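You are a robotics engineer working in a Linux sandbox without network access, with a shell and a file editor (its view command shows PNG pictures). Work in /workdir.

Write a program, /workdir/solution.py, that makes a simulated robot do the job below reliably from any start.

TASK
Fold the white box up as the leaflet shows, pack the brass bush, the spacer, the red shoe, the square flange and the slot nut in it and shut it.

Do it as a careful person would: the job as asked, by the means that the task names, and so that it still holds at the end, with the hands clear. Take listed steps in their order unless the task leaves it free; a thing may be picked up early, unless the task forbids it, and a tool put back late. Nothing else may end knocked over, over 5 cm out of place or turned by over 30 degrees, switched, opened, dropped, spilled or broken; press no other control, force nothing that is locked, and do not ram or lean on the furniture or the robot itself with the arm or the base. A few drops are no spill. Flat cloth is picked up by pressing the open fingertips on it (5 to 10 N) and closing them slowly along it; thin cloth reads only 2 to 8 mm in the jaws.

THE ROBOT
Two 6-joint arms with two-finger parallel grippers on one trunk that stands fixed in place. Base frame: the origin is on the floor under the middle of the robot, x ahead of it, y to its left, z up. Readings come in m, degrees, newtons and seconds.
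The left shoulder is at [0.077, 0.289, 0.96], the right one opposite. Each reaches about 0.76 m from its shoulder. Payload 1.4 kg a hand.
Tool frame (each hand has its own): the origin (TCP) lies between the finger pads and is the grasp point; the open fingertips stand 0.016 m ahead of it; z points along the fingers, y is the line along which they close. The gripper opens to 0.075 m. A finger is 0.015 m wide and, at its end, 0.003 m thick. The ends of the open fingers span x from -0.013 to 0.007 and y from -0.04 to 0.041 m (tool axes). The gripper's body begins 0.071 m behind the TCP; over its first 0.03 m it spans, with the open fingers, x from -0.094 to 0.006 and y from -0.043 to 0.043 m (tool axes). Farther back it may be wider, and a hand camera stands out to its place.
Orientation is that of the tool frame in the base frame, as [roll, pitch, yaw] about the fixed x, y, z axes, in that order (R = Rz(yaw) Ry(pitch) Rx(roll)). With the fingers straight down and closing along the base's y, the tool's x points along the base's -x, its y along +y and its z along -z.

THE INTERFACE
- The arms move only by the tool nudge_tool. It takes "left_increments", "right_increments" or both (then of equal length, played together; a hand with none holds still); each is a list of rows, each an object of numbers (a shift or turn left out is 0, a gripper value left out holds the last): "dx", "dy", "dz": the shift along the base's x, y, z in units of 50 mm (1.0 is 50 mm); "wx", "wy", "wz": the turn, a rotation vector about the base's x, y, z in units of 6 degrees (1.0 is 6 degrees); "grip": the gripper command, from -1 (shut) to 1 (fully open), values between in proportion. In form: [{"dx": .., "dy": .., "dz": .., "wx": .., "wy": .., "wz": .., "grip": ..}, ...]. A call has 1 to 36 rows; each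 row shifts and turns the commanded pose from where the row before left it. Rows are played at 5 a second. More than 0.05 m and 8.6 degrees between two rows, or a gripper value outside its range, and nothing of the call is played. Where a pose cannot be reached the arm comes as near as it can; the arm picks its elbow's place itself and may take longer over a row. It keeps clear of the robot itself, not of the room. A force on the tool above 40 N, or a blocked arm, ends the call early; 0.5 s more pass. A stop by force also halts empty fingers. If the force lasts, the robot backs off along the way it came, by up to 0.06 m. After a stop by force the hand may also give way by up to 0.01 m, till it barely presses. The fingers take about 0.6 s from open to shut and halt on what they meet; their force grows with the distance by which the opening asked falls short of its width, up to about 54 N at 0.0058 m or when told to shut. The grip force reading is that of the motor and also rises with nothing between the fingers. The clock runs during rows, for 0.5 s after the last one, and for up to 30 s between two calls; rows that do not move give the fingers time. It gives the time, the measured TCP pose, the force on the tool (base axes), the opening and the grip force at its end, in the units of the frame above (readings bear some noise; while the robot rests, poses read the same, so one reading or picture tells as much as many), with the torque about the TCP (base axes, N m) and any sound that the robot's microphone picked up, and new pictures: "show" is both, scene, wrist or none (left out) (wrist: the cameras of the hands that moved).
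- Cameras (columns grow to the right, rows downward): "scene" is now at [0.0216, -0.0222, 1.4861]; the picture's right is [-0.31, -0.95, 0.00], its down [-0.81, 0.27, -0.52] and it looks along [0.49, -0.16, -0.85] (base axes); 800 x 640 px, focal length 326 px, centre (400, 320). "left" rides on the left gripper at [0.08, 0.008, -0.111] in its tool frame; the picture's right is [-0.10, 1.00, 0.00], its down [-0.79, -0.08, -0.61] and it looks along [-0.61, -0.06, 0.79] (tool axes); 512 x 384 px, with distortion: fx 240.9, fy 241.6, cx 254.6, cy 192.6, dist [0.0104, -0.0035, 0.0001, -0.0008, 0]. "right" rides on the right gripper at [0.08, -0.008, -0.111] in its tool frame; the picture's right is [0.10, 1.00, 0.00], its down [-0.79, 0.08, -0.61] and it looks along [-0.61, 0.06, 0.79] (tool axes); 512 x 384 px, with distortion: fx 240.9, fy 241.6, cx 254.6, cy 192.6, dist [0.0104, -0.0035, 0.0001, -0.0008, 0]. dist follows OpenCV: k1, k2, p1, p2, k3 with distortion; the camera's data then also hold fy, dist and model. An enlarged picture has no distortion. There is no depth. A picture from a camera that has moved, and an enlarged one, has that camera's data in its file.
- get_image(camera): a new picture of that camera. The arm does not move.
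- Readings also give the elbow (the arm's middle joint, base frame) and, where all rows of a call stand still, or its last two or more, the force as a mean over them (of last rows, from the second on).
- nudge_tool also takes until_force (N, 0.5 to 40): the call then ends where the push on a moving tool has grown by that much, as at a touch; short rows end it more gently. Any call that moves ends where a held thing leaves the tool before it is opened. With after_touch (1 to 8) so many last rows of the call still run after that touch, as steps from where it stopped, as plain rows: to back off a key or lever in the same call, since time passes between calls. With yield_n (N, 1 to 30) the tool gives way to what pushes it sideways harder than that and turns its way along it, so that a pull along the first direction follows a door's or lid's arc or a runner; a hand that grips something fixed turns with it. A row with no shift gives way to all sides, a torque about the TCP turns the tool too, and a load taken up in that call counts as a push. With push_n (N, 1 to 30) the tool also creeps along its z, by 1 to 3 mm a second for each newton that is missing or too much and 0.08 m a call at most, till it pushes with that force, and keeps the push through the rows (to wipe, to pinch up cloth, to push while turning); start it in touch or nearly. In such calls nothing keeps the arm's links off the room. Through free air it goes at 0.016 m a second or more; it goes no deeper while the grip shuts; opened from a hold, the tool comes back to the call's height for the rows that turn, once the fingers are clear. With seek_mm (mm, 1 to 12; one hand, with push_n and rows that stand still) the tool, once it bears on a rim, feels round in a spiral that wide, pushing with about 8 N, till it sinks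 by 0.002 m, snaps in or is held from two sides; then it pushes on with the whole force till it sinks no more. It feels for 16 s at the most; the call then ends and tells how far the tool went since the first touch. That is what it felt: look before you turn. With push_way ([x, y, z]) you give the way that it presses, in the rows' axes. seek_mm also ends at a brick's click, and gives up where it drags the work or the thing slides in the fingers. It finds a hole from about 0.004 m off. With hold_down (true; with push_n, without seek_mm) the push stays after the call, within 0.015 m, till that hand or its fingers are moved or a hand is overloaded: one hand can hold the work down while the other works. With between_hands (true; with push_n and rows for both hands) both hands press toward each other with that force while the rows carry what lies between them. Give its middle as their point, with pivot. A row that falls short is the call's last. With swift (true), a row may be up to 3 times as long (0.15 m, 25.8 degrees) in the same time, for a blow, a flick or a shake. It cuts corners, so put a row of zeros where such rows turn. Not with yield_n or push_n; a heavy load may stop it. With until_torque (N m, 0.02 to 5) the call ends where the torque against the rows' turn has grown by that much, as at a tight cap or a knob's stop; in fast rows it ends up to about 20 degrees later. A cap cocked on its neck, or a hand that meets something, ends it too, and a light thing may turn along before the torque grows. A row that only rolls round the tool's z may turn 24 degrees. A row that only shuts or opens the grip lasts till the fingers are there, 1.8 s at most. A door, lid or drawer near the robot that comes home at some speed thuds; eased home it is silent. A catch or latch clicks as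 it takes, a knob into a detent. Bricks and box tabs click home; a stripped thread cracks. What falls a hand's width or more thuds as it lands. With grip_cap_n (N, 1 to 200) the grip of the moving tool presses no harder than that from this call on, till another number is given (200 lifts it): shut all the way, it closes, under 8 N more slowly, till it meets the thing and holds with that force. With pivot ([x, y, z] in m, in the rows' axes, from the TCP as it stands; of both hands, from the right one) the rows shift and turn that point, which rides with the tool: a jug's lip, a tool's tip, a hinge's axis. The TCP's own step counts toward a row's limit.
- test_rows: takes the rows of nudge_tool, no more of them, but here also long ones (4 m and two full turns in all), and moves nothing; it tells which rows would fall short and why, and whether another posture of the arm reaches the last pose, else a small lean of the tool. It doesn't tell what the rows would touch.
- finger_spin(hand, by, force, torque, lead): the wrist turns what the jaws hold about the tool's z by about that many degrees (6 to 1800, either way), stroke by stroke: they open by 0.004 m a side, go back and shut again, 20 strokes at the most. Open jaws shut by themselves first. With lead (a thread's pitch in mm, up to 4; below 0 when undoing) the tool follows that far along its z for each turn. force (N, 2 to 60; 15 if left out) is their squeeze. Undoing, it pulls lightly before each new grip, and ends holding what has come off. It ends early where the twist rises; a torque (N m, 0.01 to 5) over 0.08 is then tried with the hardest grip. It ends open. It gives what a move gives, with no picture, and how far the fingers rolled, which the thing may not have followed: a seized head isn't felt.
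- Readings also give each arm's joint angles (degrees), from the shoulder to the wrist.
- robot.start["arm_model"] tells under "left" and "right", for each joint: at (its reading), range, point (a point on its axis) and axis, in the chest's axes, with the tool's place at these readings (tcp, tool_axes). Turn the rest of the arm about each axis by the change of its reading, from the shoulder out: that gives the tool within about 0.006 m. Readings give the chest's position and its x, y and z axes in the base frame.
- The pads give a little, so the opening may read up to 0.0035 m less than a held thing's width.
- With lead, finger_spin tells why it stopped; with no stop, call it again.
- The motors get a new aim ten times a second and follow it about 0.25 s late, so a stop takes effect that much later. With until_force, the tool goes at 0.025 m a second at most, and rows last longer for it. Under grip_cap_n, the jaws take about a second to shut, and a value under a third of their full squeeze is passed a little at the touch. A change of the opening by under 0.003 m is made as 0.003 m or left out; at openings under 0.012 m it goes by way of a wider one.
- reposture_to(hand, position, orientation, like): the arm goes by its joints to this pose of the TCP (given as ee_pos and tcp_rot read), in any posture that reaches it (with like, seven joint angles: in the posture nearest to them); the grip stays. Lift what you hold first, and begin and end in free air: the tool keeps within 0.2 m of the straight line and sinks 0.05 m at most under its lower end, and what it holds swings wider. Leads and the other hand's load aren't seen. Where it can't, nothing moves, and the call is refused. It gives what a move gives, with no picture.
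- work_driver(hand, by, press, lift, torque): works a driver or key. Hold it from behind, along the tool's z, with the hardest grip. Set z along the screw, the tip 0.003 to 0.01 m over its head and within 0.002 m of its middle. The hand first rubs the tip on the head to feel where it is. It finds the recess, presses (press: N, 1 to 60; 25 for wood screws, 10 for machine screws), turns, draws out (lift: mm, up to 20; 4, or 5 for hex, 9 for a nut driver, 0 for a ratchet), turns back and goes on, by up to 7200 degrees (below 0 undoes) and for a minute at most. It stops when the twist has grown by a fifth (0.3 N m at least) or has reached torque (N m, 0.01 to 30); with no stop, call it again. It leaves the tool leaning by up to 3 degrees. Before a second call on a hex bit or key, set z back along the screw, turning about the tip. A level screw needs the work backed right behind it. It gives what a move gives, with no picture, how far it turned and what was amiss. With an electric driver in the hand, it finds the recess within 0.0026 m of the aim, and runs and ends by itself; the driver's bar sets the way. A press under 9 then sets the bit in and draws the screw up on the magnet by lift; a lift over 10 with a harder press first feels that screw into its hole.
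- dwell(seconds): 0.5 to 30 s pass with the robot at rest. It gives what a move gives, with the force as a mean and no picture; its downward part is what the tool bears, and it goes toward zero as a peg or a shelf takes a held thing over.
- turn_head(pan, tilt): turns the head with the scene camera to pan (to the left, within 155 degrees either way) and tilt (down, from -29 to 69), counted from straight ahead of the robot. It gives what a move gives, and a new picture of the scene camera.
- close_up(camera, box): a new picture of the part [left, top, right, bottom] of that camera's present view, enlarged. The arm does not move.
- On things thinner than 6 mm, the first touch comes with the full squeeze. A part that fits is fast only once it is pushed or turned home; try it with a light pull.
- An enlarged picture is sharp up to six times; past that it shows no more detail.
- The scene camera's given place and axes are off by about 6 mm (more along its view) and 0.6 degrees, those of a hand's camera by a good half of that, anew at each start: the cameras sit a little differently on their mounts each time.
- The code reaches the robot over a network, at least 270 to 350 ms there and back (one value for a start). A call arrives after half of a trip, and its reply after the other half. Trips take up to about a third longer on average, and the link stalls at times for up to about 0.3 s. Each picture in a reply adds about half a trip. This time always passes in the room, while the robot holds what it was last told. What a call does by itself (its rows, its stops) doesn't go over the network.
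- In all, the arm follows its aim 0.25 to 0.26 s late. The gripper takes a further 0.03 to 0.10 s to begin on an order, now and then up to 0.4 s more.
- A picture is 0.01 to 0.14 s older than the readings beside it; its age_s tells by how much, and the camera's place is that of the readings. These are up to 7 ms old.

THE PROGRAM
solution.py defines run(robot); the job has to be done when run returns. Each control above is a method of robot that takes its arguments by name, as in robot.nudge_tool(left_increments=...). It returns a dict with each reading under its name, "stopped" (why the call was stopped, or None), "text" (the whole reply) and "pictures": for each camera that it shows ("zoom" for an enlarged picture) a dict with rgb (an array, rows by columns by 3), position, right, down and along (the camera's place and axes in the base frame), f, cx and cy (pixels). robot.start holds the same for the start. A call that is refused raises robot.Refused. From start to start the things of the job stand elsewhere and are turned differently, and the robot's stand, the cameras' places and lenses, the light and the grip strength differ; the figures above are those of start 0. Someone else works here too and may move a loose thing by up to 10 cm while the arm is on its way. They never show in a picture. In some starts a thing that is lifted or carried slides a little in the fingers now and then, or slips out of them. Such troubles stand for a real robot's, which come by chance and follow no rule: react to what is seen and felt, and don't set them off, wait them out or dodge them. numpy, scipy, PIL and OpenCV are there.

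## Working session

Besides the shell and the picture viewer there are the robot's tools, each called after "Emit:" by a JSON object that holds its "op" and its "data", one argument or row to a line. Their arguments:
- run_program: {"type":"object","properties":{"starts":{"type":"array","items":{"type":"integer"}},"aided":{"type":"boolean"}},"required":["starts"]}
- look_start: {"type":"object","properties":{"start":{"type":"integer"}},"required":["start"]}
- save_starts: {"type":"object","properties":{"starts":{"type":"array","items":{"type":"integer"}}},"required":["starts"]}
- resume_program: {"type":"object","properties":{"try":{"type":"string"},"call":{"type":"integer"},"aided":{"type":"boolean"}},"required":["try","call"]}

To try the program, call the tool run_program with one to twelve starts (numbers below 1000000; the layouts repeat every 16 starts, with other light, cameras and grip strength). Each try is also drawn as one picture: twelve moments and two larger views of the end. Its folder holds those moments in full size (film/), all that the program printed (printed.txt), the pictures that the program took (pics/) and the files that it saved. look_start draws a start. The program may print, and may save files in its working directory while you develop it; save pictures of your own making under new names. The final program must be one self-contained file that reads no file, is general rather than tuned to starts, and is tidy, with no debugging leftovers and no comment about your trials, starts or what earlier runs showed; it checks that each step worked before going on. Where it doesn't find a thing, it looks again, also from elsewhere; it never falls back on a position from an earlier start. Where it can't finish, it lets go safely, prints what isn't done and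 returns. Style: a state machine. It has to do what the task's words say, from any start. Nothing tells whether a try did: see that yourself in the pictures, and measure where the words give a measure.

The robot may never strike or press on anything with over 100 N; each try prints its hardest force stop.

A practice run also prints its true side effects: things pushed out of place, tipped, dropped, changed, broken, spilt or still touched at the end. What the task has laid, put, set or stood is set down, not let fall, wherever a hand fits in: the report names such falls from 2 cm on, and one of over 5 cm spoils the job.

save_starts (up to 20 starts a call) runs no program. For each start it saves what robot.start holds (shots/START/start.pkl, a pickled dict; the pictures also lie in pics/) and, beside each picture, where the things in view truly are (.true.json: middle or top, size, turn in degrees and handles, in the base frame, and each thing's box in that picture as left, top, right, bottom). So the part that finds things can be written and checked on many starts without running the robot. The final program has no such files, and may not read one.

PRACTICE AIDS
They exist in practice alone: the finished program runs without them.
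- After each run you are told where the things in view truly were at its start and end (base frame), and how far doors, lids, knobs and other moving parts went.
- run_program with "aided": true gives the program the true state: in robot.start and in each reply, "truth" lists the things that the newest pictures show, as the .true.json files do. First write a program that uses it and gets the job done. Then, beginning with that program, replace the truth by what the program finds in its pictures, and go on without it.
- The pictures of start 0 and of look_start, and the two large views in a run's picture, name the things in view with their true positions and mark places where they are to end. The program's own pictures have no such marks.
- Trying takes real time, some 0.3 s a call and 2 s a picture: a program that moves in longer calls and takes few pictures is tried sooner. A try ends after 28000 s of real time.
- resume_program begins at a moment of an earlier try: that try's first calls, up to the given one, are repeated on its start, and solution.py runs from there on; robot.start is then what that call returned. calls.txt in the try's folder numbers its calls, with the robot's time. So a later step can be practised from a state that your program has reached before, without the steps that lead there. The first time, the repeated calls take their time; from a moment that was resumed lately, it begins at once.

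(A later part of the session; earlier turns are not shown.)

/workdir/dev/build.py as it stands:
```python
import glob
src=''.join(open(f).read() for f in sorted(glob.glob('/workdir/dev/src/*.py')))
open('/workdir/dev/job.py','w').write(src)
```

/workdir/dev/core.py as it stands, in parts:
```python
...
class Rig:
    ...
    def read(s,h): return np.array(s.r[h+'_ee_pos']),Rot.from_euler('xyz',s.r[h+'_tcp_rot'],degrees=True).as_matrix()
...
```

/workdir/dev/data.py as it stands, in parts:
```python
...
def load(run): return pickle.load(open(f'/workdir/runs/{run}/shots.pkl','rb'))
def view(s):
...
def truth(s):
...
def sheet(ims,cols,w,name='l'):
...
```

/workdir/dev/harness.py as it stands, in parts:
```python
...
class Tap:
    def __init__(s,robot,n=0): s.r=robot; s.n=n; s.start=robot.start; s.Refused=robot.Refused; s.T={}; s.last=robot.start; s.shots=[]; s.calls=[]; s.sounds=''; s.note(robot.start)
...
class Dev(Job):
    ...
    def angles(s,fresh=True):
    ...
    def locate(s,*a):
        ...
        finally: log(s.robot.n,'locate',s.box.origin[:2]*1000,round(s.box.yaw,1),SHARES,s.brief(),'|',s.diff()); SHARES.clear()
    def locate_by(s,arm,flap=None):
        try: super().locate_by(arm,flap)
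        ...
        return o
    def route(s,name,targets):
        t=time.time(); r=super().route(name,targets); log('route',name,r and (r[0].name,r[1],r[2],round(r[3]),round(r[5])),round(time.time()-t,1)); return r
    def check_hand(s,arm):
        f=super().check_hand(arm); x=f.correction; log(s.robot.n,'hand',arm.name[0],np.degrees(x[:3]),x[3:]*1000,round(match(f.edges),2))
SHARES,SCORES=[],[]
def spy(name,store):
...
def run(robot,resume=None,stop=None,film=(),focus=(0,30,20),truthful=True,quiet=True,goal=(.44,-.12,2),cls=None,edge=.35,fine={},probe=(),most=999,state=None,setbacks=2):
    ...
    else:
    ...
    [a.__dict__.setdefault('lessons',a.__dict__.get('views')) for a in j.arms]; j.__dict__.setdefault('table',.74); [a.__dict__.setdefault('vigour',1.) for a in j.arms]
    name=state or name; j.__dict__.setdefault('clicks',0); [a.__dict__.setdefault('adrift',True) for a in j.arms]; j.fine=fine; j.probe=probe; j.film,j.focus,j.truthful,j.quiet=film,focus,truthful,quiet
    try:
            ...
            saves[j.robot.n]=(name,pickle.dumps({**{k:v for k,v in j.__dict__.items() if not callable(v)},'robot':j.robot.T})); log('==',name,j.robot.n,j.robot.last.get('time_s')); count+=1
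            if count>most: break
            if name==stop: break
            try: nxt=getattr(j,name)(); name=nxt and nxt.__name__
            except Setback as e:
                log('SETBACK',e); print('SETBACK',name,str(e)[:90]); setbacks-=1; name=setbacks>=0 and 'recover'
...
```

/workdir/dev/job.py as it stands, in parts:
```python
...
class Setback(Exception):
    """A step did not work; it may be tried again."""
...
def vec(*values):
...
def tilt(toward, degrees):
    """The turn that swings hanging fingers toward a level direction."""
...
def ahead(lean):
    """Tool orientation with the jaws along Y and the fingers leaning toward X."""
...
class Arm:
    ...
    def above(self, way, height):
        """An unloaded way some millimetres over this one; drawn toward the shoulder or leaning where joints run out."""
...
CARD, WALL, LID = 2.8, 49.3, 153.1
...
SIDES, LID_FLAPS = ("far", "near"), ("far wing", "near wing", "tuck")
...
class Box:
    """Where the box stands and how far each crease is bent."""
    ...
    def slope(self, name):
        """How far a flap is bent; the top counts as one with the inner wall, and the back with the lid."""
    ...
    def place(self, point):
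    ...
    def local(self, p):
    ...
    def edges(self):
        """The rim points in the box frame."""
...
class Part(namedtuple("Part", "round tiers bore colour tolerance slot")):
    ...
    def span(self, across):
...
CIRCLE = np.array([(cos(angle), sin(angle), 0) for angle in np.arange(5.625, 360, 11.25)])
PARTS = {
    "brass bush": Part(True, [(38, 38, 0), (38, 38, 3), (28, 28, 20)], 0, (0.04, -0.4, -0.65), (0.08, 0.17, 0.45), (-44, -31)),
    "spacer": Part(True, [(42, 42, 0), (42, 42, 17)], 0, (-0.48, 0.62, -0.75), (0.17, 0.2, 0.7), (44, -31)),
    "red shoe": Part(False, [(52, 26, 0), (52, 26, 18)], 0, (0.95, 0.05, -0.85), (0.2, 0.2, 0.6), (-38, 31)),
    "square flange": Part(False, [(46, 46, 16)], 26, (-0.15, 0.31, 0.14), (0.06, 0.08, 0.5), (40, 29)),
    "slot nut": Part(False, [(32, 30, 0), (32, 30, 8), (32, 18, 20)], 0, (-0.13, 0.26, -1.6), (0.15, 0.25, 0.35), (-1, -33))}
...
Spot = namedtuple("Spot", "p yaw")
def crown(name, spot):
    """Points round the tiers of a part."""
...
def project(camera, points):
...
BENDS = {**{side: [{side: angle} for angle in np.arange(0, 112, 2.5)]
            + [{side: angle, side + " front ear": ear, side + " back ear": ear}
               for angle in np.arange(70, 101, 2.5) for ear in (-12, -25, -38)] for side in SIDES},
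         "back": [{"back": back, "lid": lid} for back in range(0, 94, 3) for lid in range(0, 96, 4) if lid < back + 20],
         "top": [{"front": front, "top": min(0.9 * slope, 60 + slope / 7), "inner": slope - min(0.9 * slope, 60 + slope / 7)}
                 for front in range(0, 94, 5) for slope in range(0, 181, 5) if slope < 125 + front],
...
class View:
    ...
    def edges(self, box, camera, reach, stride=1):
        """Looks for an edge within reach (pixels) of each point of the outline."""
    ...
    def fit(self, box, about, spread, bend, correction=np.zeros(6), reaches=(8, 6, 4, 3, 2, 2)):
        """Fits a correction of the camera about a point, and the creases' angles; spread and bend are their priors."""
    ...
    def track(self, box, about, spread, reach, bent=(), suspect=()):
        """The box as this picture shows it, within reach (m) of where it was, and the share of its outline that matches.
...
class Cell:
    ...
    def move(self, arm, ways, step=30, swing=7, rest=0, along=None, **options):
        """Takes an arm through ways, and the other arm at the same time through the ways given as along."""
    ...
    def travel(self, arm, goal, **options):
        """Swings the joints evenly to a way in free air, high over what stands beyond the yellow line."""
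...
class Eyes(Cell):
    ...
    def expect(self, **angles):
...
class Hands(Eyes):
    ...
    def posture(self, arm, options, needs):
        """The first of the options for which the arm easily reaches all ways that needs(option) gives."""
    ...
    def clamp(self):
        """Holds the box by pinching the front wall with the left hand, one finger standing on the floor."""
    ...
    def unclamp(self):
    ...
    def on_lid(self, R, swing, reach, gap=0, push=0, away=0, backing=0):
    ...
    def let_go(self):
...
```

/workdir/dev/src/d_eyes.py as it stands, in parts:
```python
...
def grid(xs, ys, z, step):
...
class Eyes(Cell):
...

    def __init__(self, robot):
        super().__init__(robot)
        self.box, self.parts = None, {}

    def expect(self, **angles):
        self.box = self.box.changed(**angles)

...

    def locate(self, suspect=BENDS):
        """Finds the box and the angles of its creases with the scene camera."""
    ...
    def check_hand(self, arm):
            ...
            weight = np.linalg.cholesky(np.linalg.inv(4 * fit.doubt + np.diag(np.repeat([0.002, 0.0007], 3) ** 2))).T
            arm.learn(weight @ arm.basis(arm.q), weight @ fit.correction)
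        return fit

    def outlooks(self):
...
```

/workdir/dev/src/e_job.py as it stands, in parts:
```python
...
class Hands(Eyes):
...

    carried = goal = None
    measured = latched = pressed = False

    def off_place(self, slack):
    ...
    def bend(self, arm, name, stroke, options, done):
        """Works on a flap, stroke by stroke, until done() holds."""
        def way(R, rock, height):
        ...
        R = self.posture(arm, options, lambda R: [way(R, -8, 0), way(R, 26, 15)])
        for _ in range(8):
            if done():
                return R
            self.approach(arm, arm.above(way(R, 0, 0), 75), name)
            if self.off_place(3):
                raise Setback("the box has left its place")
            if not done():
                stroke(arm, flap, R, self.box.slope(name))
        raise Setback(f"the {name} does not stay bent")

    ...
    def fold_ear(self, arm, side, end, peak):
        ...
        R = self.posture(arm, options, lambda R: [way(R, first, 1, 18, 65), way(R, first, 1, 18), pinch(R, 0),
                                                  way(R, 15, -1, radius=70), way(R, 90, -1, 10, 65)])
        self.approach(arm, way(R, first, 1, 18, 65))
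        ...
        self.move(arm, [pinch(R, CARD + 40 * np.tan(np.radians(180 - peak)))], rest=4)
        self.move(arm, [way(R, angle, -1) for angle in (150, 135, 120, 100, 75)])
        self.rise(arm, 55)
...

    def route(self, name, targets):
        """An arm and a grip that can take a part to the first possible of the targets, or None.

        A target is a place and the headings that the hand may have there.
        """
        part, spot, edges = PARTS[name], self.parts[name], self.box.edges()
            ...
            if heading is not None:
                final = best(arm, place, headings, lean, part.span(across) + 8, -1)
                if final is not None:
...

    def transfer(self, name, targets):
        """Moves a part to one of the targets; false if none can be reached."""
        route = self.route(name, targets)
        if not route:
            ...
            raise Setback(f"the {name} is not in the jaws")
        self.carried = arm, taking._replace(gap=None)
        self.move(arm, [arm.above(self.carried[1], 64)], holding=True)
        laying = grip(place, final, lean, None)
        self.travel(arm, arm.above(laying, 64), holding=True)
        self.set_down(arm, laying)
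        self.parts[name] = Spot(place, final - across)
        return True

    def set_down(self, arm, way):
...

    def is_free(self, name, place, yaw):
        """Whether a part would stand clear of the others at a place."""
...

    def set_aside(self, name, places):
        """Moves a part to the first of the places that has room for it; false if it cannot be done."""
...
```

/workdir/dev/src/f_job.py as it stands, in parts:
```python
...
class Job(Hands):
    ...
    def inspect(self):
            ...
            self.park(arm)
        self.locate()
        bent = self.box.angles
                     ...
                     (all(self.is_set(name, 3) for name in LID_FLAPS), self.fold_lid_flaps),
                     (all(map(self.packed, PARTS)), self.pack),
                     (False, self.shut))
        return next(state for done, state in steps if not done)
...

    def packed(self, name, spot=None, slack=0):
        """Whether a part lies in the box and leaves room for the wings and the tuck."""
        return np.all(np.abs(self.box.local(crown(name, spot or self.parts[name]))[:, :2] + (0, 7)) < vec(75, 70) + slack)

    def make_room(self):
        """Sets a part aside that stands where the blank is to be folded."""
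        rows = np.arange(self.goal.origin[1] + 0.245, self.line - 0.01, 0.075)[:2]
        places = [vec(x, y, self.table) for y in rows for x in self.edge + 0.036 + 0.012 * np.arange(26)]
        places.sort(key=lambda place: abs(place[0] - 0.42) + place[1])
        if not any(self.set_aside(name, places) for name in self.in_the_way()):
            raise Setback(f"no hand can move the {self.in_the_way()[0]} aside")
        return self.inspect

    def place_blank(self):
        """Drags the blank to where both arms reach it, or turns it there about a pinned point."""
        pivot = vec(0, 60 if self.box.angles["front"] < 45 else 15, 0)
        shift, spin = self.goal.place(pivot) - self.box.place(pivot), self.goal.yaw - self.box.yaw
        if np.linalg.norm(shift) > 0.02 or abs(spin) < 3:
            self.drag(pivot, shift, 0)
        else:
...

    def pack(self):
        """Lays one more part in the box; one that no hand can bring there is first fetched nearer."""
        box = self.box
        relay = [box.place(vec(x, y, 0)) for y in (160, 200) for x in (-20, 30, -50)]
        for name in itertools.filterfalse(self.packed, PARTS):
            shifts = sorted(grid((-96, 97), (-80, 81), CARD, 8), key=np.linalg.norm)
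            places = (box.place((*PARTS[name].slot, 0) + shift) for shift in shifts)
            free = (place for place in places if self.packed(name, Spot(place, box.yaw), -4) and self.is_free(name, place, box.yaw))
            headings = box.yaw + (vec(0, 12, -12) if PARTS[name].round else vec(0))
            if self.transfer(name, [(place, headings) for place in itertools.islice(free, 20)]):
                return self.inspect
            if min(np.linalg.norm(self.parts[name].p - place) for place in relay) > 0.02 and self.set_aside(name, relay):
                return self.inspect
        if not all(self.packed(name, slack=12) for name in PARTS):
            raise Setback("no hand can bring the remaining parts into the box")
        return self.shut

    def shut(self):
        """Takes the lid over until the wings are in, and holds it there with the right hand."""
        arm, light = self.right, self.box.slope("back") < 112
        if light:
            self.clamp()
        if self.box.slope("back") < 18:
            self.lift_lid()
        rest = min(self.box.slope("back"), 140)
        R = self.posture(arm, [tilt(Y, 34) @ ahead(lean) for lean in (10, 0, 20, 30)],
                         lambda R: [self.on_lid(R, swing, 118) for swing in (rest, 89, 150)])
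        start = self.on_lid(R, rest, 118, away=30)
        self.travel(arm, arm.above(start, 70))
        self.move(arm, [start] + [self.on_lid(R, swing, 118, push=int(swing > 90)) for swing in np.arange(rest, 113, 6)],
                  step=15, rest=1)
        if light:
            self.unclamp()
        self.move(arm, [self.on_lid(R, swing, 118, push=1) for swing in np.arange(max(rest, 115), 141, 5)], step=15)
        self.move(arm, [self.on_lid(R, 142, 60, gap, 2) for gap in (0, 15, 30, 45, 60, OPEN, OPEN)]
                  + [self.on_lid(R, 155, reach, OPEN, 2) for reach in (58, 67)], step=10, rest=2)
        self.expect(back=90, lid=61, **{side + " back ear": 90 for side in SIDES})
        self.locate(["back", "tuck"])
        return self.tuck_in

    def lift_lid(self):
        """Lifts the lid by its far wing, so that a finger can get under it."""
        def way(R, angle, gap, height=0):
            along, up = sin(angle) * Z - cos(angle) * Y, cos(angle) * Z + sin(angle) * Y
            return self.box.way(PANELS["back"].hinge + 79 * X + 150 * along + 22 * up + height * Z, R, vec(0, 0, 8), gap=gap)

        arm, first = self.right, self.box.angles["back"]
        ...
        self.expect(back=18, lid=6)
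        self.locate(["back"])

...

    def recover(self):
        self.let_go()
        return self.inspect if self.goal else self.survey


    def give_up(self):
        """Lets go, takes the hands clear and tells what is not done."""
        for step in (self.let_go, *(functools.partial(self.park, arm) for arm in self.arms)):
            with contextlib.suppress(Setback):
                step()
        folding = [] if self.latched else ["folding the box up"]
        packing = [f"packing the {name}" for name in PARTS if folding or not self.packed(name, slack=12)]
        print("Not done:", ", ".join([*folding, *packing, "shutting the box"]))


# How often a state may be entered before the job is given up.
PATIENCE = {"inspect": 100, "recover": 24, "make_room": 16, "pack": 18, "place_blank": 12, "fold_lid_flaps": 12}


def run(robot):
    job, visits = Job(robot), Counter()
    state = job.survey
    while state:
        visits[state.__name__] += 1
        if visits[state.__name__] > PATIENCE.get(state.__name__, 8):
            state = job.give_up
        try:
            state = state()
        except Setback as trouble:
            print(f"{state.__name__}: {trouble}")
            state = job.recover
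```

```bash
cd /workdir/dev; cat > t8.py <<'E'
from data import *
def draw(v,box,cam=None):
    im=v.camera['rgb'].copy(); im=cv2.resize(im,None,fx=2,fy=2,interpolation=cv2.INTER_CUBIC)
    e=v.edges(box,cam or v.camera,2); uv=project(cam or v.camera,e.points)
    for (x,y),c in zip(uv*2+.5,e.clear): cv2.circle(im,(int(x),int(y)),1,(0,255,0) if c>.3 else (255,0,0),-1)
    return im
E
python3 - <<'E'
import sys; sys.path.insert(0,'/workdir/dev')
from t8 import *
S=load('117_start40'); s=[s for s in S if s['n']==302][0]; v=view(s); b=Box(*s['box'][0][:2],s['box'][1],s['box'][0][2],s['box'][2])
print({k:round(a) for k,a in b.angles.items()},{k:round(a) for k,a in truth(s).angles.items()})
about=vec(*b.place(vec(82,-220,0)))
box,share=v.track(b,about,vec(12,12,40,8,8,2)/1000,.024,['far wing']); print(share,box.angles['far wing'],box.angles['back'],box.angles['lid'])
S41=load('117_start41')
sheet([draw(v,box),S41[-1]['cam']['rgb']],2,800)
E
```

```text
{'floor': 0, 'front': 89, 'top': 93, 'inner': 95, 'back': -2, 'lid': 2, 'tuck': 3, 'far': 91, 'far front ear': 84, 'far back ear': 84, 'far wing': 84, 'near': 88, 'near front ear': 87, 'near back ear': 88, 'near wing': 1} {'floor': 0, 'front': 89, 'top': 84, 'inner': 95, 'back': 0, 'lid': 0, 'tuck': 0, 'far': 90, 'far front ear': 90, 'far back ear': 83, 'far wing': 85, 'near': 89, 'near front ear': 90, 'near back ear': 87, 'near wing': 1}
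0.8111006240489078 95.97719155614404 0.9226920794581628 -0.6348089596131209
```

View /workdir/tmp/l.png

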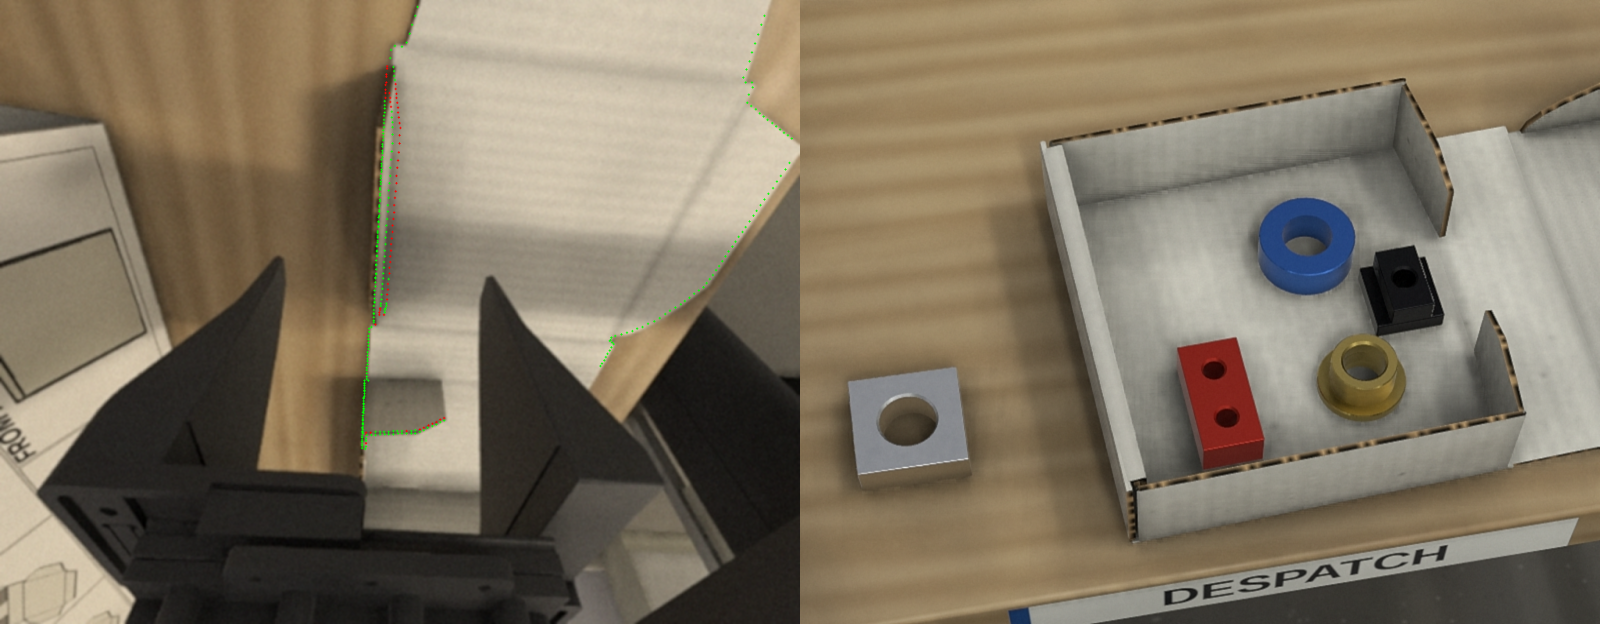

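```bash
cd /workdir; dev/brief.sh 117_start32 | cut -c1-600 | tail -8; grep -A22 "== shut" runs/117_start32/log.txt | head -24| cut -c1-160; for r in 116_start1 116_start7; do grep -A22 "== shut" runs/$r/log.txt | grep "shut:\|tuck_in:\|locate" | grep -v "tuck_in:.* r " | cut -c1-150; done
```

```text
503 shut: tilt1 fW=97,lid=9 <515 locate 0.95 top~188/181 fF~84/90> lid=28 lid=46,back=90 lid=53,fB=90,nB=90,tuck=61
523 tuck_in: tuck=122,lid=44 tuck=116,lid=71 tuck=96,top=86,lid=75 back=87,tuck=89,lid=91
533 shut: <538 locate 0.8 fW~44/97 tuck~103/89>
538 tuck_in: tuck=88,lid=92 lid=93,tuck=87 <548 locate 0.93 nB~84/90 back~93/88>
548 shut: far=89 <553 locate 0.91 fW~50/97>
553 tuck_in: <563 locate 0.91 back~96/88>
563 press_lid: top=90,tuck=84,inner=91,lid=94 <568 locate 0.92 nB~84/90 back~93/88>

== shut 503 1263.9
505 by l [ 454.9 -131.8] -1.3 [0.95] box[4 2 1] 0  | 
506 clamp:1079 l [ 0 72  6] [ 0 81  6] g9.1/13 F [0 0 1] ft7 box[4 1 1] 0 top=84  
507 clamp:1082 l [ 2 71  6] [ 2 81  6] g9.5/14 F [ -1   0 -15] ft18 box[4 1 1] 0   
509 by r [ 452.5 -129.3] -1.1 [0.91] box[ 7 -2  1] 0 top=85 | 
510 lift_lid:1590 r [  81 -235   19] g2.8/7 F [ 2  0 -5] ft4 box[ 7 -2  1] 0   
511 lift_lid:1591 r [  79 -135  137] g5.3/8 F [0 3 0] ft5 box[ 7 -2  3] 0 tilt1   
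512 lift_lid:1592 r [  68 -198   91] [  97 -197   96] g29.7/0 F [ 1 -1 -4] ft1 box[ 4 -4  1] -2 fW=97 lid=9  
515 locate [ 450.8 -133.3] -3.2 [0.95] box[5 1 1] 0 nB=87 fB=85 | top~188/181 fF~84/90
518 shut:1569 r [  0 -49 162] g0.0 F [ 0  2 -2] ft3 box[5 1 1] 0 lid=28  
519 unclamp:1086 l [-1 68  2] [-1 92  3] g24.1/0 F [0 0 4] ft4 box[4 4 1] 1 inner=93 lid=26  
520 unclamp:1087 l [  2 178  87] [  1 202  88] g24.1/0 F [0 0 3] ft5 box[4 4 1] 1   
521 shut:1573 r [ -2   9 130] g0.0 F [ 0  0 -2] ft3 box[4 4 1] 1 lid=46 back=90  
522 shut:1574 r [  0 -87  36] [  0 -25  77] g74.9 F [ 0  0 -1] ft4 box[ 4 18  1] 1 lid=53 fB=90 nB=90 tuck=61  
523 locate [ 450.8 -116.1] -2.0 [0.86] box[5 0 1] 0  | 
== tuck_in 523 1330.2
525 tuck_in:1613 l [-2 45 83] g0.0 F [ 1 -4  0] ft7 box[ 5 16  1] 1 tuck=122 lid=44  
525 tuck_in:1613 r [  0 -85  39] [  1 -27  86] g74.9 F [ 0  4 -4] ft7 box[ 5 16  1] 1   
526 tuck_in:1615 l [-7 78 48] g0.0 F [ 0 -2  6] ft5 box[ 5 19  1] 1 tuck=116 lid=71  
526 tuck_in:1615 r [  0 -80  40] [  0 -10  66] g74.9 F [  1   3 -13] ft14 box[ 5 19  1] 1   
527 tuck_in:1617 l [ -1 100  61] g0.0 F [0 0 2] ft5 box[ 5 19  1] 1 tuck=96 top=86 lid=75  
527 tuck_in:1617 r [  0 -81  38] [  1 -11  63] g74.9 F [ 1  0 -8] ft6 box[ 5 19  1] 1   
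528 tuck_in:1618 r [  2 -86  34] [  2 -13  52] g74.9 F [ 0 -1 -5] ft3 box[ 5 19  1] 1 back=87 tuck=89 lid=91  
--
702 locate [ 411.4 -122.2] 1.5 [0.97] box[6 5 1] 1 fB=83 | top~189/181 fF~83/90 nF~96/90
705 shut:1568 r [ -1 -54 156] g0.0 F [ 1  9 -5] ft11 box[6 5 1] 1 tuck=45 lid=31  
708 shut:1572 r [ -1   5 131] g0.0 F [ 1  4 -6] ft2 box[7 8 1] -0 lid=45 back=90  
709 shut:1573 r [  0 -90  36] [  0 -27  77] g74.9 F [ 0  2 -3] ft4 box[ 7 15  1] 1 lid=57 fB=90 nB=90 tuck=42  
710 locate [ 412.5 -112.9] 1.3 [0.89] box[6 6 1] 1  | 
712 tuck_in:1612 l [-4 54 74] g0.0 F [ 1 -5  0] ft7 box[ 5 14  1] 1 tuck=113 lid=52  
713 tuck_in:1614 l [-7 76 50] g0.0 F [ 0 -2  6] ft4 box[ 5 21  1] 2 tuck=115 lid=74  
714 tuck_in:1616 l [ -3 100  59] g0.0 F [-1  3  6] ft4 box[ 5 21  1] 2 tuck=92 back=86 lid=82 fB=89  
532 locate [ 387.3 -108.3] 3.6 [0.95] box[-4  8  1] 0 fB=85 nB=86 | top~188/180 fF~112/90 nF~96/90
535 shut:1568 r [ -1 -57 159] g0.0 F [0 3 1] ft7 box[-4  8  1] 0 lid=26  
538 shut:1572 r [ -1   8 129] g0.0 F [ 0  0 -2] ft3 box[-4 10  1] 0 lid=46 back=90  
539 shut:1573 r [ -1 -86  34] [ -1 -24  75] g74.4 F [ 0 -2  3] ft4 box[-3 21  1] 0 lid=57 fB=90 nB=90  
540 locate [386.8 -95.7] 3.7 [0.89] box[-3  8  1] 0  | top~76/86
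542 tuck_in:1612 l [-2 48 77] g0.0 F [ 0 -3  1] ft6 box[-4 15  1] 0 tuck=126 lid=54  
543 tuck_in:1614 l [-6 77 50] g0.0 F [ 0 -1  7] ft4 box[-5 20  1] 1 tuck=115 lid=77  
544 tuck_in:1616 l [-1 98 61] g0.0 F [-1  3  6] ft4 box[-5 20  1] 1 tuck=92 back=87 lid=85  
```

```bash
cd /workdir/dev; cat sub.py; python3 - <<'E'
exec(open('/workdir/dev/sub.py').read())
sub('src/e_job.py',
('''        """Works on a flap, stroke by stroke, until done() holds."""''','''        """Works on a flap, stroke by stroke, until done() holds. The hand's view cannot call off the first stroke."""'''),
('''        for _ in range(8):
            if done():
                return R
            self.approach(arm, arm.above(way(R, 0, 0), 75), name)
            if self.off_place(3):
                raise Setback("the box has left its place")
            if not done():
                stroke(arm, flap, R, self.box.slope(name))
''','''        due = not done()
        for _ in range(9):
            self.approach(arm, arm.above(way(R, 0, 0), 75), name)
            if self.off_place(3):
                raise Setback("the box has left its place")
            if done() and not due:
                return R
            stroke(arm, flap, R, self.box.slope(name))
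            due = False
'''),
('''way(R, 15, -1, radius=70), way(R, 90, -1, 10, 65)])''','''way(R, 15, -1, radius=70), way(R, 140, -1), way(R, 90, -1, 10, 65)])'''),
('for angle in (150, 135, 120, 100, 75)','for angle in (140, 130, 115, 95, 75)'),
('''    def route(self, name, targets):
        """An arm and a grip that can take a part to the first possible of the targets, or None.

        A target is a place and the headings that the hand may have there.
        """''','''    def route(self, name, targets, fits):
        """An arm and a grip that can take a part to the first possible of the targets, or None.

        A target is a place and the headings that the hand may have there; fits(spot) tells where the part may stand.
        """'''),
('''                final = best(arm, place, headings, lean, part.span(across) + 8, -1)''','''                fitting = [final for final in headings if fits(Spot(place, final - across))]
                final = best(arm, place, fitting, lean, part.span(across) + 8, -1)'''),
('''    def transfer(self, name, targets):''','''    def transfer(self, name, targets, fits=lambda spot: True):'''),
('route = self.route(name, targets)','route = self.route(name, targets, fits)'),
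('''        self.carried = arm, taking._replace(gap=None)
''','''        self.carried = arm, taking._replace(gap=None)
        self.unsettled.add(name)
'''),
('''        self.parts[name] = Spot(place, final - across)
''','''        self.parts[name] = Spot(place, final - across)
        self.unsettled.remove(name)
'''),
('''    carried = goal = None
    measured = latched = pressed = False
''','''    def __init__(self, robot):
        super().__init__(robot)
        self.carried = self.goal = None
        self.measured = self.latched = self.pressed = False
        self.unsettled = set()  # parts that were lifted and not set down by hand
'''),
)
cut('src/e_job.py','    def is_free(self','    def set_aside','''    def packed(self, name, spot=None, slack=0):
        """Whether a part lies in the box and leaves room for the wings and the tuck."""
        return np.all(np.abs(self.box.local(crown(name, spot or self.parts[name]))[:, :2] + (0, 7)) < vec(75, 70) + slack)

    def lay_in(self, name, reach):
        """Moves a part to the nearest free place within reach (mm) of its own in the box; false if it cannot be done."""
        def fits(spot):
            own = crown(name, spot) @ CIRCLE.T
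            return self.packed(name, spot, -4) and all((own.min(0) - other).max() > 0.003 for other in others)

        part, box = PARTS[name], self.box
        others = [(crown(other, spot) @ CIRCLE.T).max(0) for other, spot in self.parts.items() if other != name]
        shifts = sorted(grid((-96, 97), (-96, 97), CARD, 4 if reach < 20 else 8), key=np.linalg.norm)
        places = (box.place((*part.slot, 0) + shift) for shift in shifts if np.linalg.norm(shift) < reach)
        free = (place for place in places if fits(Spot(place, box.yaw)) or fits(Spot(place, box.yaw + 90)))
        headings = box.yaw + (vec(0, 12, -12) if part.round else vec(0)) + vec(0, 90, -90)[:, None] * (reach > 20)
        return self.transfer(name, [(place, np.unique(headings)) for place in itertools.islice(free, 30)], fits)

''')
cut('src/f_job.py','    def packed(self','    def make_room','')
cut('src/f_job.py','    def pack(self','    def shut(self','''    def pack(self):
        """Lays one more part in the box. One that no hand can bring to its place is first fetched nearer."""
        def fetch(name):
            return min(np.linalg.norm(self.parts[name].p - place) for place in relay) > 0.02 and self.set_aside(name, relay)

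        def astray(name):
            return np.linalg.norm(self.box.local(self.parts[name].p)[:2] - PARTS[name].slot) > 10

        relay = [self.box.place(vec(x, y, 0)) for y in (160, 200) for x in (-20, 30, -50)]
        for name in PARTS:
            if name in self.unsettled or not self.packed(name):
                if self.lay_in(name, 7) or not self.packed(name, slack=12) and fetch(name) or self.lay_in(name, 130):
                    return self.inspect
        if all(self.packed(name, slack=9) for name in PARTS):
            return self.shut
        if any(self.lay_in(name, 7) for name in filter(self.packed, PARTS) if astray(name)):
            return self.inspect
        raise Setback("no hand can bring the remaining parts into the box")

''')
sub('src/f_job.py',('''                     (all(map(self.packed, PARTS)), self.pack),
                     (False, self.shut))''','''                     (False, self.pack))'''),
('''        self.locate(["back", "tuck"])''','''        self.locate()'''),
('''        self.locate(["back"])''','''        self.locate()'''),
)
cut('src/d_eyes.py','    def locate(self','    def locate_by','''    def locate(self):
        """Finds the box and the angles of its creases with the scene camera; a lifted lid hides most of them."""
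        bent = ["back"] if self.box.slope("back") > 15 else []
        suspect = ["tuck"] if bent else [name for name in BENDS if name not in SIDES or self.box.angles[name + " front ear"] < 45]
        for reach, flaps in ((0.03, (bent, suspect)), (0.16, ()), (0.03, (bent, suspect))):
            box, share = self.box_view().track(self.box, self.box.origin, vec(2, 2, 40, 8, 8, 1) / 1000, reach, *flaps)
            if share > 0.75 or not flaps:
                self.box = box
            if share > 0.75 and flaps:
                return
        raise Setback("the box is not seen as it should be")

''')
sub('harness.py',("def route(s,name,targets):\n        t=time.time(); r=super().route(name,targets)","def route(s,name,targets,fits):\n        t=time.time(); r=super().route(name,targets,fits)"),("j.__dict__.setdefault('clicks',0);","j.__dict__.setdefault('clicks',0); [j.__dict__.setdefault(k,v) for k,v in dict(unsettled=set(),carried=None,pressed=False,latched=False,measured=False).items()];"))
E
python3 - <<'E'
import sys; sys.path.insert(0,'/workdir/dev')
from t8 import *
for run in ('117_start38','117_start32','116_start1','116_start7'):
  for s in load(run):
    if s['kind']!='scene' or not s['box']: continue
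    b=Box(*s['box'][0][:2],s['box'][1],s['box'][0][2],s['box'][2])
    if b.slope('back')<15: continue
    t=time.time(); box,share=view(s).track(b,b.origin,vec(2,2,40,8,8,1)/1000,.03,['back'],['tuck']); T=truth(s)
    print(run,s['n'],round(share,2),[(round(box.angles[k]),round(T.angles[k])) for k in('back','lid','tuck')],box.local(T.origin).round(),round(time.time()-t,1))
E
```

```text
def sub(p,*pairs):
    p='/workdir/dev/'+p; s=open(p).read()
    for a,b in pairs:
        assert s.count(a)==1,(p,a,s.count(a))
        s=s.replace(a,b)
    open(p,'w').write(s)
def cut(p,a,b,new):
    p='/workdir/dev/'+p; s=open(p).read(); i=s.index(a); j=s.index(b,i) if b else len(s)
    open(p,'w').write(s[:i]+new+s[j:])
117_start38 555 0.96 [(15, 0), (7, 7), (61, 62)] [-0.  1.  0.] 1.8
117_start38 563 0.91 [(91, 90), (55, 54), (49, 49)] [0. 2. 0.] 1.9
117_start38 573 0.92 [(51, 78), (39, 40), (72, 68)] [0. 2. 0.] 2.5
117_start38 578 0.9 [(51, 78), (39, 40), (72, 68)] [0. 2. 0.] 3.0
117_start38 579 0.85 [(49, 78), (41, 40), (68, 68)] [-0.  2.  0.] 2.6
117_start32 515 0.95 [(16, 0), (8, 9), (61, 62)] [5. 1. 0.] 2.2
117_start32 523 0.89 [(91, 90), (54, 53), (61, 61)] [5. 0. 0.] 2.1
117_start32 533 0.86 [(91, 87), (88, 91), (95, 89)] [4. 3. 0.] 2.6
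117_start32 538 0.87 [(91, 87), (90, 91), (94, 89)] [4. 3. 0.] 2.1
117_start32 548 0.88 [(92, 88), (93, 93), (87, 86)] [4. 4. 0.] 1.9
117_start32 553 0.91 [(92, 88), (95, 93), (88, 86)] [5. 5. 0.] 2.5
117_start32 563 0.85 [(95, 88), (84, 94), (108, 86)] [5. 7. 0.] 2.2
117_start32 568 0.93 [(93, 88), (87, 94), (108, 84)] [5. 5. 0.] 2.5
117_start32 569 0.88 [(96, 88), (84, 94), (88, 84)] [7. 7. 0.] 2.3
116_start1 702 0.97 [(15, 0), (7, 8), (51, 53)] [6. 5. 0.] 2.0
116_start1 710 0.89 [(91, 90), (58, 57), (40, 42)] [6. 6. 0.] 1.8
116_start1 720 0.86 [(90, 87), (87, 89), (102, 90)] [5. 8. 0.] 2.1
116_start1 721 0.89 [(87, 87), (90, 89), (82, 90)] [4. 5. 0.] 2.1
116_start7 532 0.95 [(15, 0), (8, 8), (64, 65)] [-4.  8.  0.] 2.0
116_start7 540 0.89 [(91, 90), (57, 57), (55, 56)] [-3.  8.  0.] 1.8
116_start7 550 0.92 [(92, 87), (88, 92), (108, 87)] [-5. 12.  0.] 3.0
116_start7 551 0.87 [(93, 87), (96, 92), (90, 87)] [-4. 12.  0.] 2.2
```

```bash
cd /workdir; cat > solution.py <<'E'
import sys; sys.path.insert(0,'/workdir/dev'); import harness
def run(robot): harness.run(robot,resume=('117_start38',543),film=('shut',),fine={'shut':3},stop='tuck_in',setbacks=0,focus=(0,0,50))
E
```

```text
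(no output)
```

Emit:
{"op": "resume_program", "data": {
  "try": "117_start38",
  "call": 543,
  "aided": true
}}

```text
start 38: the program ran to its end; ended at 1364 s after 57 calls; force stops 0; side effects: sample box lid is still touched; picture: runs/118_start38/film.png
truly, at the start (base frame, m): white box middle [0.412, -0.195, 0.742], turned 163.0 degrees; brass bush middle [0.505, 0.029, 0.75], turned -16.0 degrees; white box inside top [0.411, -0.196, 0.743], turned 163.0 degrees; spacer middle [0.567, 0.123, 0.748], turned 50.0 degrees; red shoe middle [0.521, -0.039, 0.752], turned 9.0 degrees; square flange middle [0.466, 0.123, 0.748], turned -84.0 degrees; slot nut middle [0.365, -0.013, 0.752], turned -46.0 degrees; black collet nut middle [0.339, 0.479, 0.752], turned 0.0 degrees; black collet nut middle [0.339, 0.394, 0.752], turned 0.0 degrees; white box right side middle [0.305, -0.163, 0.742], turned to 0.0 degrees (shut 90.0, open 0.0); white box right back ear middle [0.275, -0.264, 0.741], turned to 0.0 degrees (shut 90.0, open 0.0); white box back wall middle [0.381, -0.297, 0.741], turned to 0.0 degrees (shut 90.0, open 0.0); white box right front ear middle [0.336, -0.06, 0.742], turned to -0.0 degrees (shut 90.0, open 0.0); white box front wall middle [0.442, -0.093, 0.741], turned to -0.0 degrees (shut 90.0, open 0.0); black collet nut middle [0.339, 0.309, 0.752], turned 0.0 degrees; white box wall top middle [0.45, -0.066, 0.741], turned to -0.0 degrees (shut 90.0, open 0.0)
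truly, at the end (base frame, m): white box middle [0.4, -0.083, 0.741], turned 179.0 degrees; brass bush middle [0.356, -0.115, 0.753], turned 32.0 degrees; white box inside top [0.4, -0.085, 0.743], turned 179.0 degrees; spacer middle [0.445, -0.114, 0.751], turned 68.0 degrees; red shoe middle [0.356, -0.049, 0.752], turned 179.0 degrees; square flange middle [0.443, -0.052, 0.751], turned -91.0 degrees; slot nut middle [0.396, -0.116, 0.753], turned -2.0 degrees; white box back wall middle [0.398, -0.165, 0.766], turned to 90.5 degrees (shut 90.0, open 0.0); white box lid middle [0.399, -0.105, 0.839], turned to 50.6 degrees (shut 90.0, open 0.0); white box left back ear middle [0.457, -0.163, 0.766], turned to 90.0 degrees (shut 90.0, open 0.0); white box right back ear middle [0.338, -0.16, 0.766], turned to 90.1 degrees (shut 90.0, open 0.0); white box wall top middle [0.402, -0.005, 0.791], turned to 87.3 degrees (shut 90.0, open 0.0); white box left lid wing middle [0.48, -0.093, 0.826], turned to 95.2 degrees (shut 90.0, open 0.0); white box right lid wing middle [0.32, -0.089, 0.826], turned to 96.6 degrees (shut 90.0, open 0.0); white box lid flap middle [0.401, -0.026, 0.883], turned to 49.6 degrees (shut 90.0, open 0.0); white box front wall middle [0.402, -0.002, 0.766], turned to 89.4 degrees (shut 90.0, open 0.0)
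truly, parts that move: white box right side turns from 90 (shut) to 0 (open) degrees: 0 at the start, 0 to 161.1 on the way, 89.1 at the end; white box right back ear turns from 90 (shut) to 0 (open) degrees: 0 at the start, -78.4 to 161.5 on the way, 90.1 at the end; white box back wall turns from 90 (shut) to 0 (open) degrees: 0 at the start, -1 to 90.5 on the way, 90.5 at the end; white box right front ear turns from 90 (shut) to 0 (open) degrees: -0 at the start, -78.4 to 153.1 on the way, 89.6 at the end; white box front wall turns from 90 (shut) to 0 (open) degrees: -0 at the start, -0.2 to 90.6 on the way, 89.4 at the end; white box wall top turns from 90 (shut) to 0 (open) degrees: -0 at the start, -0 to 118.7 on the way, 87.3 at the end; white box left side turns from 90 (shut) to 0 (open) degrees: -0 at the start, -0 to 160.3 on the way, 89.8 at the end; white box inner wall turns from 90 (shut) to 0 (open) degrees: 0 at the start, 0 to 107.3 on the way, 91.9 at the end
```

```bash
cd /workdir; grep "shut:\|locate\|Error" $(ls -d runs/118*)/log.txt | cut -c1-150
```

```text
555 locate [ 398.  -103.5] -0.0 [0.96]  fB=85 | top~188/180 fF~84/90
558 shut:1586 r [   0 -291   78] g0.0 F [ 1  4 -8] ft1  far=90  
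560 shut:1586 r [  -2 -276   45] g0.0 F [ 1  1 -1] ft4    
562 shut:1586 r [   0 -254   63] g0.0 F [ 0  2 -2] ft2    
564 shut:1586 r [  -1 -236   89] g0.0 F [0 1 0] ft4  lid=12  
566 shut:1586 r [   0 -215  111] g0.0 F [0 0 1] ft3  lid=14  
568 shut:1586 r [  -1 -190  131] g0.0 F [0 0 2] ft4  lid=17  
570 shut:1586 r [  -1 -164  149] g0.0 F [ 1  3 -4] ft2  lid=20  
572 shut:1586 r [  -1 -134  161] g0.0 F [ 1  2 -3] ft2  lid=22  
574 shut:1586 r [  -2 -109  167] g0.0 F [ 1  3 -4] ft5  lid=24  
576 shut:1586 r [ -1 -74 168] g0.0 F [ 1  2 -1] ft3    
578 shut:1586 r [  0 -53 157] g0.0 F [ 1 11 -8] ft15  tuck=58 lid=27  
580 shut:1586 r [  0 -53 157] g0.0 F [ 1 10 -7] ft13    
584 shut:1590 r [  0 -18 151] g0.0 F [ 1  5 -6] ft2 box[2 5 1] -1 lid=30 back=90  
586 shut:1590 r [  1   7 133] g0.0 F [ 1  5 -8] ft2 box[2 5 1] -1 lid=45  
588 shut:1591 r [  0 -11 114] g0.0 F [ 1  2 -5] ft2 box[2 5 1] -1 lid=46 nB=90 fB=90  
590 shut:1591 r [ -1 -32  96] g0.0 F [ 1  2 -6] ft3 box[2 5 1] -1 lid=45  
592 shut:1591 r [ -1 -71  68] [ -1 -34  94] g45.2/0 F [ 1  2 -5] ft2 box[ 2 11  1] -1 lid=41  
594 shut:1591 r [ -2 -96  51] [ -1 -34  94] g74.9 F [ 1  2 -5] ft3 box[ 2 16  1] -1 lid=37  
596 shut:1591 r [ -3 -86  39] [ -3 -24  80] g74.9 F [ 1  2 -3] ft2 box[ 2 19  1] -1 lid=51  
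598 shut:1591 r [ -3 -86  39] [ -3 -24  80] g74.9 F [ 1  1 -3] ft2 box[ 2 19  1] -1   
599 locate [399.8 -85. ] -1.2 [0.89]   | top~93/87
```

```bash
cd /workdir/dev; python3 - <<'E'
exec(open('/workdir/dev/sub.py').read())
cut('src/f_job.py','    def shut(self','    def lift_lid','''    def shut(self):
        """Takes the lid over until the wings are in, and holds it there with one right finger, the other behind the box.

        Until the lid is nearly down it is pushed far from its crease, where the box does not slide away.
        """
        arm, light = self.right, self.box.slope("back") < 112
        if light:
            self.clamp()
        if self.box.slope("back") < 18:
            self.lift_lid()
        rest = min(self.box.slope("back"), 140)
        R, flat = self.posture(arm, [[tilt(Y, slant) @ ahead(lean) for slant in (34, 16)] for lean in (10, 0, 20, 30)],
                               lambda option: [self.on_lid(option[0], swing, 118) for swing in (rest, 89, 157)]
                               + [self.on_lid(option[1], 157, 62, OPEN)])
        start = self.on_lid(R, rest, 118, away=30)
        self.travel(arm, arm.above(start, 70))
        self.move(arm, [start] + [self.on_lid(R, swing, 118, push=int(swing > 90)) for swing in np.arange(rest, 101, 6)],
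                  step=15, rest=1)
        if light:
            self.unclamp()
        self.move(arm, [self.on_lid(R, swing, 118, push=1) for swing in np.arange(157, max(rest, 100), -5)[::-1]], step=15)
        self.move(arm, [self.on_lid(flat, 157, 62, gap, 2) for gap in (0, 15, 30, 45, 60, OPEN, OPEN)], step=10, rest=2)
        self.expect(back=90, lid=63, **{side + " back ear": 90 for side in SIDES})
        self.locate()
        self.move(arm, [self.on_lid(R, 155, 66, OPEN, 2)], step=10, swing=4, rest=2)
        self.locate()
        return self.tuck_in

''')
E
cd ..; cat > solution.py <<'E'
import sys; sys.path.insert(0,'/workdir/dev'); import harness
def run(robot): harness.run(robot,resume=('117_start38',543),film=('shut','tuck_in'),fine={'tuck_in':4},most=6,setbacks=0,focus=(0,0,50))
E
```

```text
(no output)
```

Emit:
{"op": "resume_program", "data": {
  "try": "117_start38",
  "call": 543,
  "aided": true
}}

```text
start 38: the program ran to its end; ended at 1403 s after 52 calls; force stops 0; side effects: none; picture: runs/119_start38/film.png
truly, at the start (base frame, m): white box middle [0.412, -0.195, 0.742], turned 163.0 degrees; brass bush middle [0.505, 0.029, 0.75], turned -16.0 degrees; white box inside top [0.411, -0.196, 0.743], turned 163.0 degrees; spacer middle [0.567, 0.123, 0.748], turned 50.0 degrees; red shoe middle [0.521, -0.039, 0.752], turned 9.0 degrees; square flange middle [0.466, 0.123, 0.748], turned -84.0 degrees; slot nut middle [0.365, -0.013, 0.752], turned -46.0 degrees; black collet nut middle [0.339, 0.479, 0.752], turned 0.0 degrees; black collet nut middle [0.339, 0.394, 0.752], turned 0.0 degrees; white box right side middle [0.305, -0.163, 0.742], turned to 0.0 degrees (shut 90.0, open 0.0); white box right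 back ear middle [0.275, -0.264, 0.741], turned to 0.0 degrees (shut 90.0, open 0.0); white box back wall middle [0.381, -0.297, 0.741], turned to 0.0 degrees (shut 90.0, open 0.0); white box right front ear middle [0.336, -0.06, 0.742], turned to -0.0 degrees (shut 90.0, open 0.0); white box front wall middle [0.442, -0.093, 0.741], turned to -0.0 degrees (shut 90.0, open 0.0); black collet nut middle [0.339, 0.309, 0.752], turned 0.0 degrees; white box wall top middle [0.45, -0.066, 0.741], turned to -0.0 degrees (shut 90.0, open 0.0)
truly, at the end (base frame, m): white box middle [0.397, -0.095, 0.741], turned -180.0 degrees; brass bush middle [0.354, -0.126, 0.753], turned 34.0 degrees; white box inside top [0.397, -0.096, 0.743], turned -180.0 degrees; spacer middle [0.444, -0.122, 0.751], turned 70.0 degrees; red shoe middle [0.353, -0.059, 0.752], turned -179.0 degrees; square flange middle [0.439, -0.061, 0.751], turned -90.0 degrees; slot nut middle [0.394, -0.127, 0.753], turned -1.0 degrees; black collet nut middle [0.339, 0.479, 0.752], turned 0.0 degrees; black collet nut middle [0.339, 0.394, 0.752], turned 0.0 degrees; black collet nut middle [0.339, 0.309, 0.752], turned 0.0 degrees; yellow marker ring middle [0.339, 0.699, 0.747], turned 0.0 degrees; spring collet middle [0.459, 0.364, 0.762], turned 0.0 degrees; spring collet middle [0.459, 0.309, 0.762], turned 0.0 degrees; collet stand middle [0.459, 0.309, 0.748], turned -90.0 degrees; countersink middle [0.559, 0.364, 0.788], turned 0.0 degrees; red marker ring middle [0.339, 0.789, 0.747], turned 0.0 degrees
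truly, parts that move: white box right side turns from 90 (shut) to 0 (open) degrees: 0 at the start, 0 to 89 on the way, 89 at the end; white box right back ear turns from 90 (shut) to 0 (open) degrees: 0 at the start, 0 to 90 on the way, 89.4 at the end; white box back wall turns from 90 (shut) to 0 (open) degrees: 0 at the start, 0 to 90.5 on the way, 87.3 at the end; white box right front ear turns from 90 (shut) to 0 (open) degrees: -0 at the start, -0 to 90 on the way, 89.6 at the end; white box front wall turns from 90 (shut) to 0 (open) degrees: -0 at the start, -0 to 90.5 on the way, 89.4 at the end; white box wall top turns from 90 (shut) to 0 (open) degrees: -0 at the start, -0 to 86.9 on the way, 86.9 at the end; white box lid flap turns from 90 (shut) to 0 (open) degrees: 61.6 at the start, 61 to 111.4 on the way, 86.5 at the end; white box right lid wing turns from 90 (shut) to 0 (open) degrees: 96.7 at the start, 95.9 to 96.7 on the way, 95.9 at the end
```

```bash
cd /workdir; grep "shut:\|locate\|Error\|tuck_in\|press\|SETB\|end" $(ls -d runs/119*)/log.txt | cut -c1-150
```

```text
555 locate [ 397.8 -104. ] -0.0 [0.96]  far=90 fB=85 back=16 | top~188/180 fF~84/90
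559 shut:1590 r [  0 -74 168] g0.0 F [ 1  3 -3] ft3  lid=24  
563 shut:1594 r [ -1  27 102] g0.0 F [ 1  2 -5] ft3 box[0 2 1] 0 lid=64  
565 shut:1595 r [ -1 -93  57] [ -1 -22  78] g74.9 F [ 0 -1 -1] ft2 box[-1  3  1] 0 lid=67 back=88 fB=90 nB=89  
566 locate [ 397.9 -102. ] 0.3 [0.91]   | 
568 shut:1598 r [ -2 -87  41] [ -2 -24  82] g74.9 F [ 1  3 -5] ft3  lid=64  
569 locate [ 397.8 -102.1] 0.2 [0.91]   | 
== tuck_in 569 1346.6
572 tuck_in:1635 l [ 0 89 87] g0.0 F [ 0  0 -1] ft3  lid=62 back=90  
572 tuck_in:1635 r [ -2 -83  40] [ -2 -21  81] g74.5 F [ 0  2 -3] ft3    
574 tuck_in:1635 l [ 0 71 68] g0.0 F [ 1 -4 -2] ft7  tuck=90  
574 tuck_in:1635 r [ -2 -83  40] [ -2 -21  81] g74.5 F [ 0  3 -3] ft4    
576 tuck_in:1635 l [-1 57 67] g0.0 F [ 1 -5 -2] ft4 box[-1  2  1] -0 tuck=111 lid=61  
576 tuck_in:1635 r [ -2 -83  41] [ -2 -21  82] g74.5 F [ 1  4 -5] ft6 box[-1  2  1] -0   
578 tuck_in:1637 l [-2 73 53] g0.0 F [-1 -1  4] ft3 box[-1  7  1] -0 tuck=108 lid=78  
578 tuck_in:1637 r [ -1 -79  39] [-2 -9 65] g74.5 F [  1   2 -11] ft6 box[-1  7  1] -0   
580 tuck_in:1637 l [-2 73 53] g0.0 F [-1 -1  4] ft3 box[-1  7  1] -0 tuck=107 back=89  
580 tuck_in:1637 r [ -1 -79  39] [-2 -9 64] g74.5 F [  1   2 -10] ft5 box[-1  7  1] -0   
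582 tuck_in:1639 l [ 0 99 62] g0.0 F [-1  1  3] ft3 box[-1  7  1] -0 tuck=92 back=87 lid=84  
582 tuck_in:1639 r [ -1 -82  37] [ -2 -11  61] g74.9 F [ 1 -1 -6] ft2 box[-1  7  1] -0   
584 tuck_in:1640 r [ -1 -83  35] [ -1 -11  53] g74.9 F [ 0 -1 -5] ft3 box[-1  7  1] -0 lid=91 tuck=89  
589 locate [397.8 -95.5] 0.5 [0.93]   | 
== press_lid 589 1378.3
591 press_lid:1654 l [ 1 45 49] [ 1 75 50] g30.0/0 F [ 0  0 -9] ft9  tuck=86 lid=93 nW=96  
594 locate [397.3 -95.5] 0.5 [0.92]   | 
end {}
```

```bash
cd /workdir/dev; python3 - <<'E'
exec(open('/workdir/dev/sub.py').read())
cut('src/f_job.py','    def recover(self',None,'''    def recover(self):
        self.let_go()
        return self.inspect if self.goal else self.survey

    def give_up(self):
        """Lets go, takes the hands clear and tells what is not done."""
        for step in (self.let_go, *(functools.partial(self.park, arm) for arm in self.arms)):
            with contextlib.suppress(*TROUBLES):
                step()
        folding = [] if self.latched else ["folding the box up"]
        packing = [f"packing the {name}" for name in PARTS if folding or not self.packed(name, slack=9)]
        print("Not done:", ", ".join([*folding, *packing, "shutting the box"]))


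# What a state may end with and still be tried again: a setback, or a reckoning that an odd picture has upset.
TROUBLES = Setback, ArithmeticError, LookupError, ValueError, cv2.error

# How often a state may be entered before the job is given up; 8 times if it is not named.
PATIENCE = {"inspect": 100, "recover": 24, "make_room": 16, "pack": 24, "place_blank": 12, "fold_lid_flaps": 12}


def run(robot):
    job, visits = Job(robot), Counter()
    state = job.survey
    while state:
        visits[state.__name__] += 1
        if visits[state.__name__] > PATIENCE.get(state.__name__, 8):
            state = job.give_up
        try:
            state = state()
        except TROUBLES as trouble:
            print(f"{state.__name__}: {trouble}")
            state = job.recover
''')
sub('src/f_job.py',('''        arm, light = self.right, self.box.slope("back") < 112
        if light:''','''        arm, light, self.pressed = self.right, self.box.slope("back") < 100, False
        if light:'''))
sub('src/d_eyes.py',('''weight @ fit.correction)
        return fit
''','''weight @ fit.correction)
'''))
cut('harness.py','    def check_hand','SHARES,SCORES','')
sub('harness.py',("            if count>most: break\n","            if count>most: break\n            visits[name]+=1\n            if visits[name]>PATIENCE.get(name,8): name='give_up'\n"),("count=0\n","count=0; visits=Counter()\n"))
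E
python3 -c "import harness"; cd ..; cat > solution.py <<'E'
import sys; sys.path.insert(0,'/workdir/dev'); import harness
def run(robot): harness.run(robot,most=110,setbacks=6)
E
```

```text
(no output)
```

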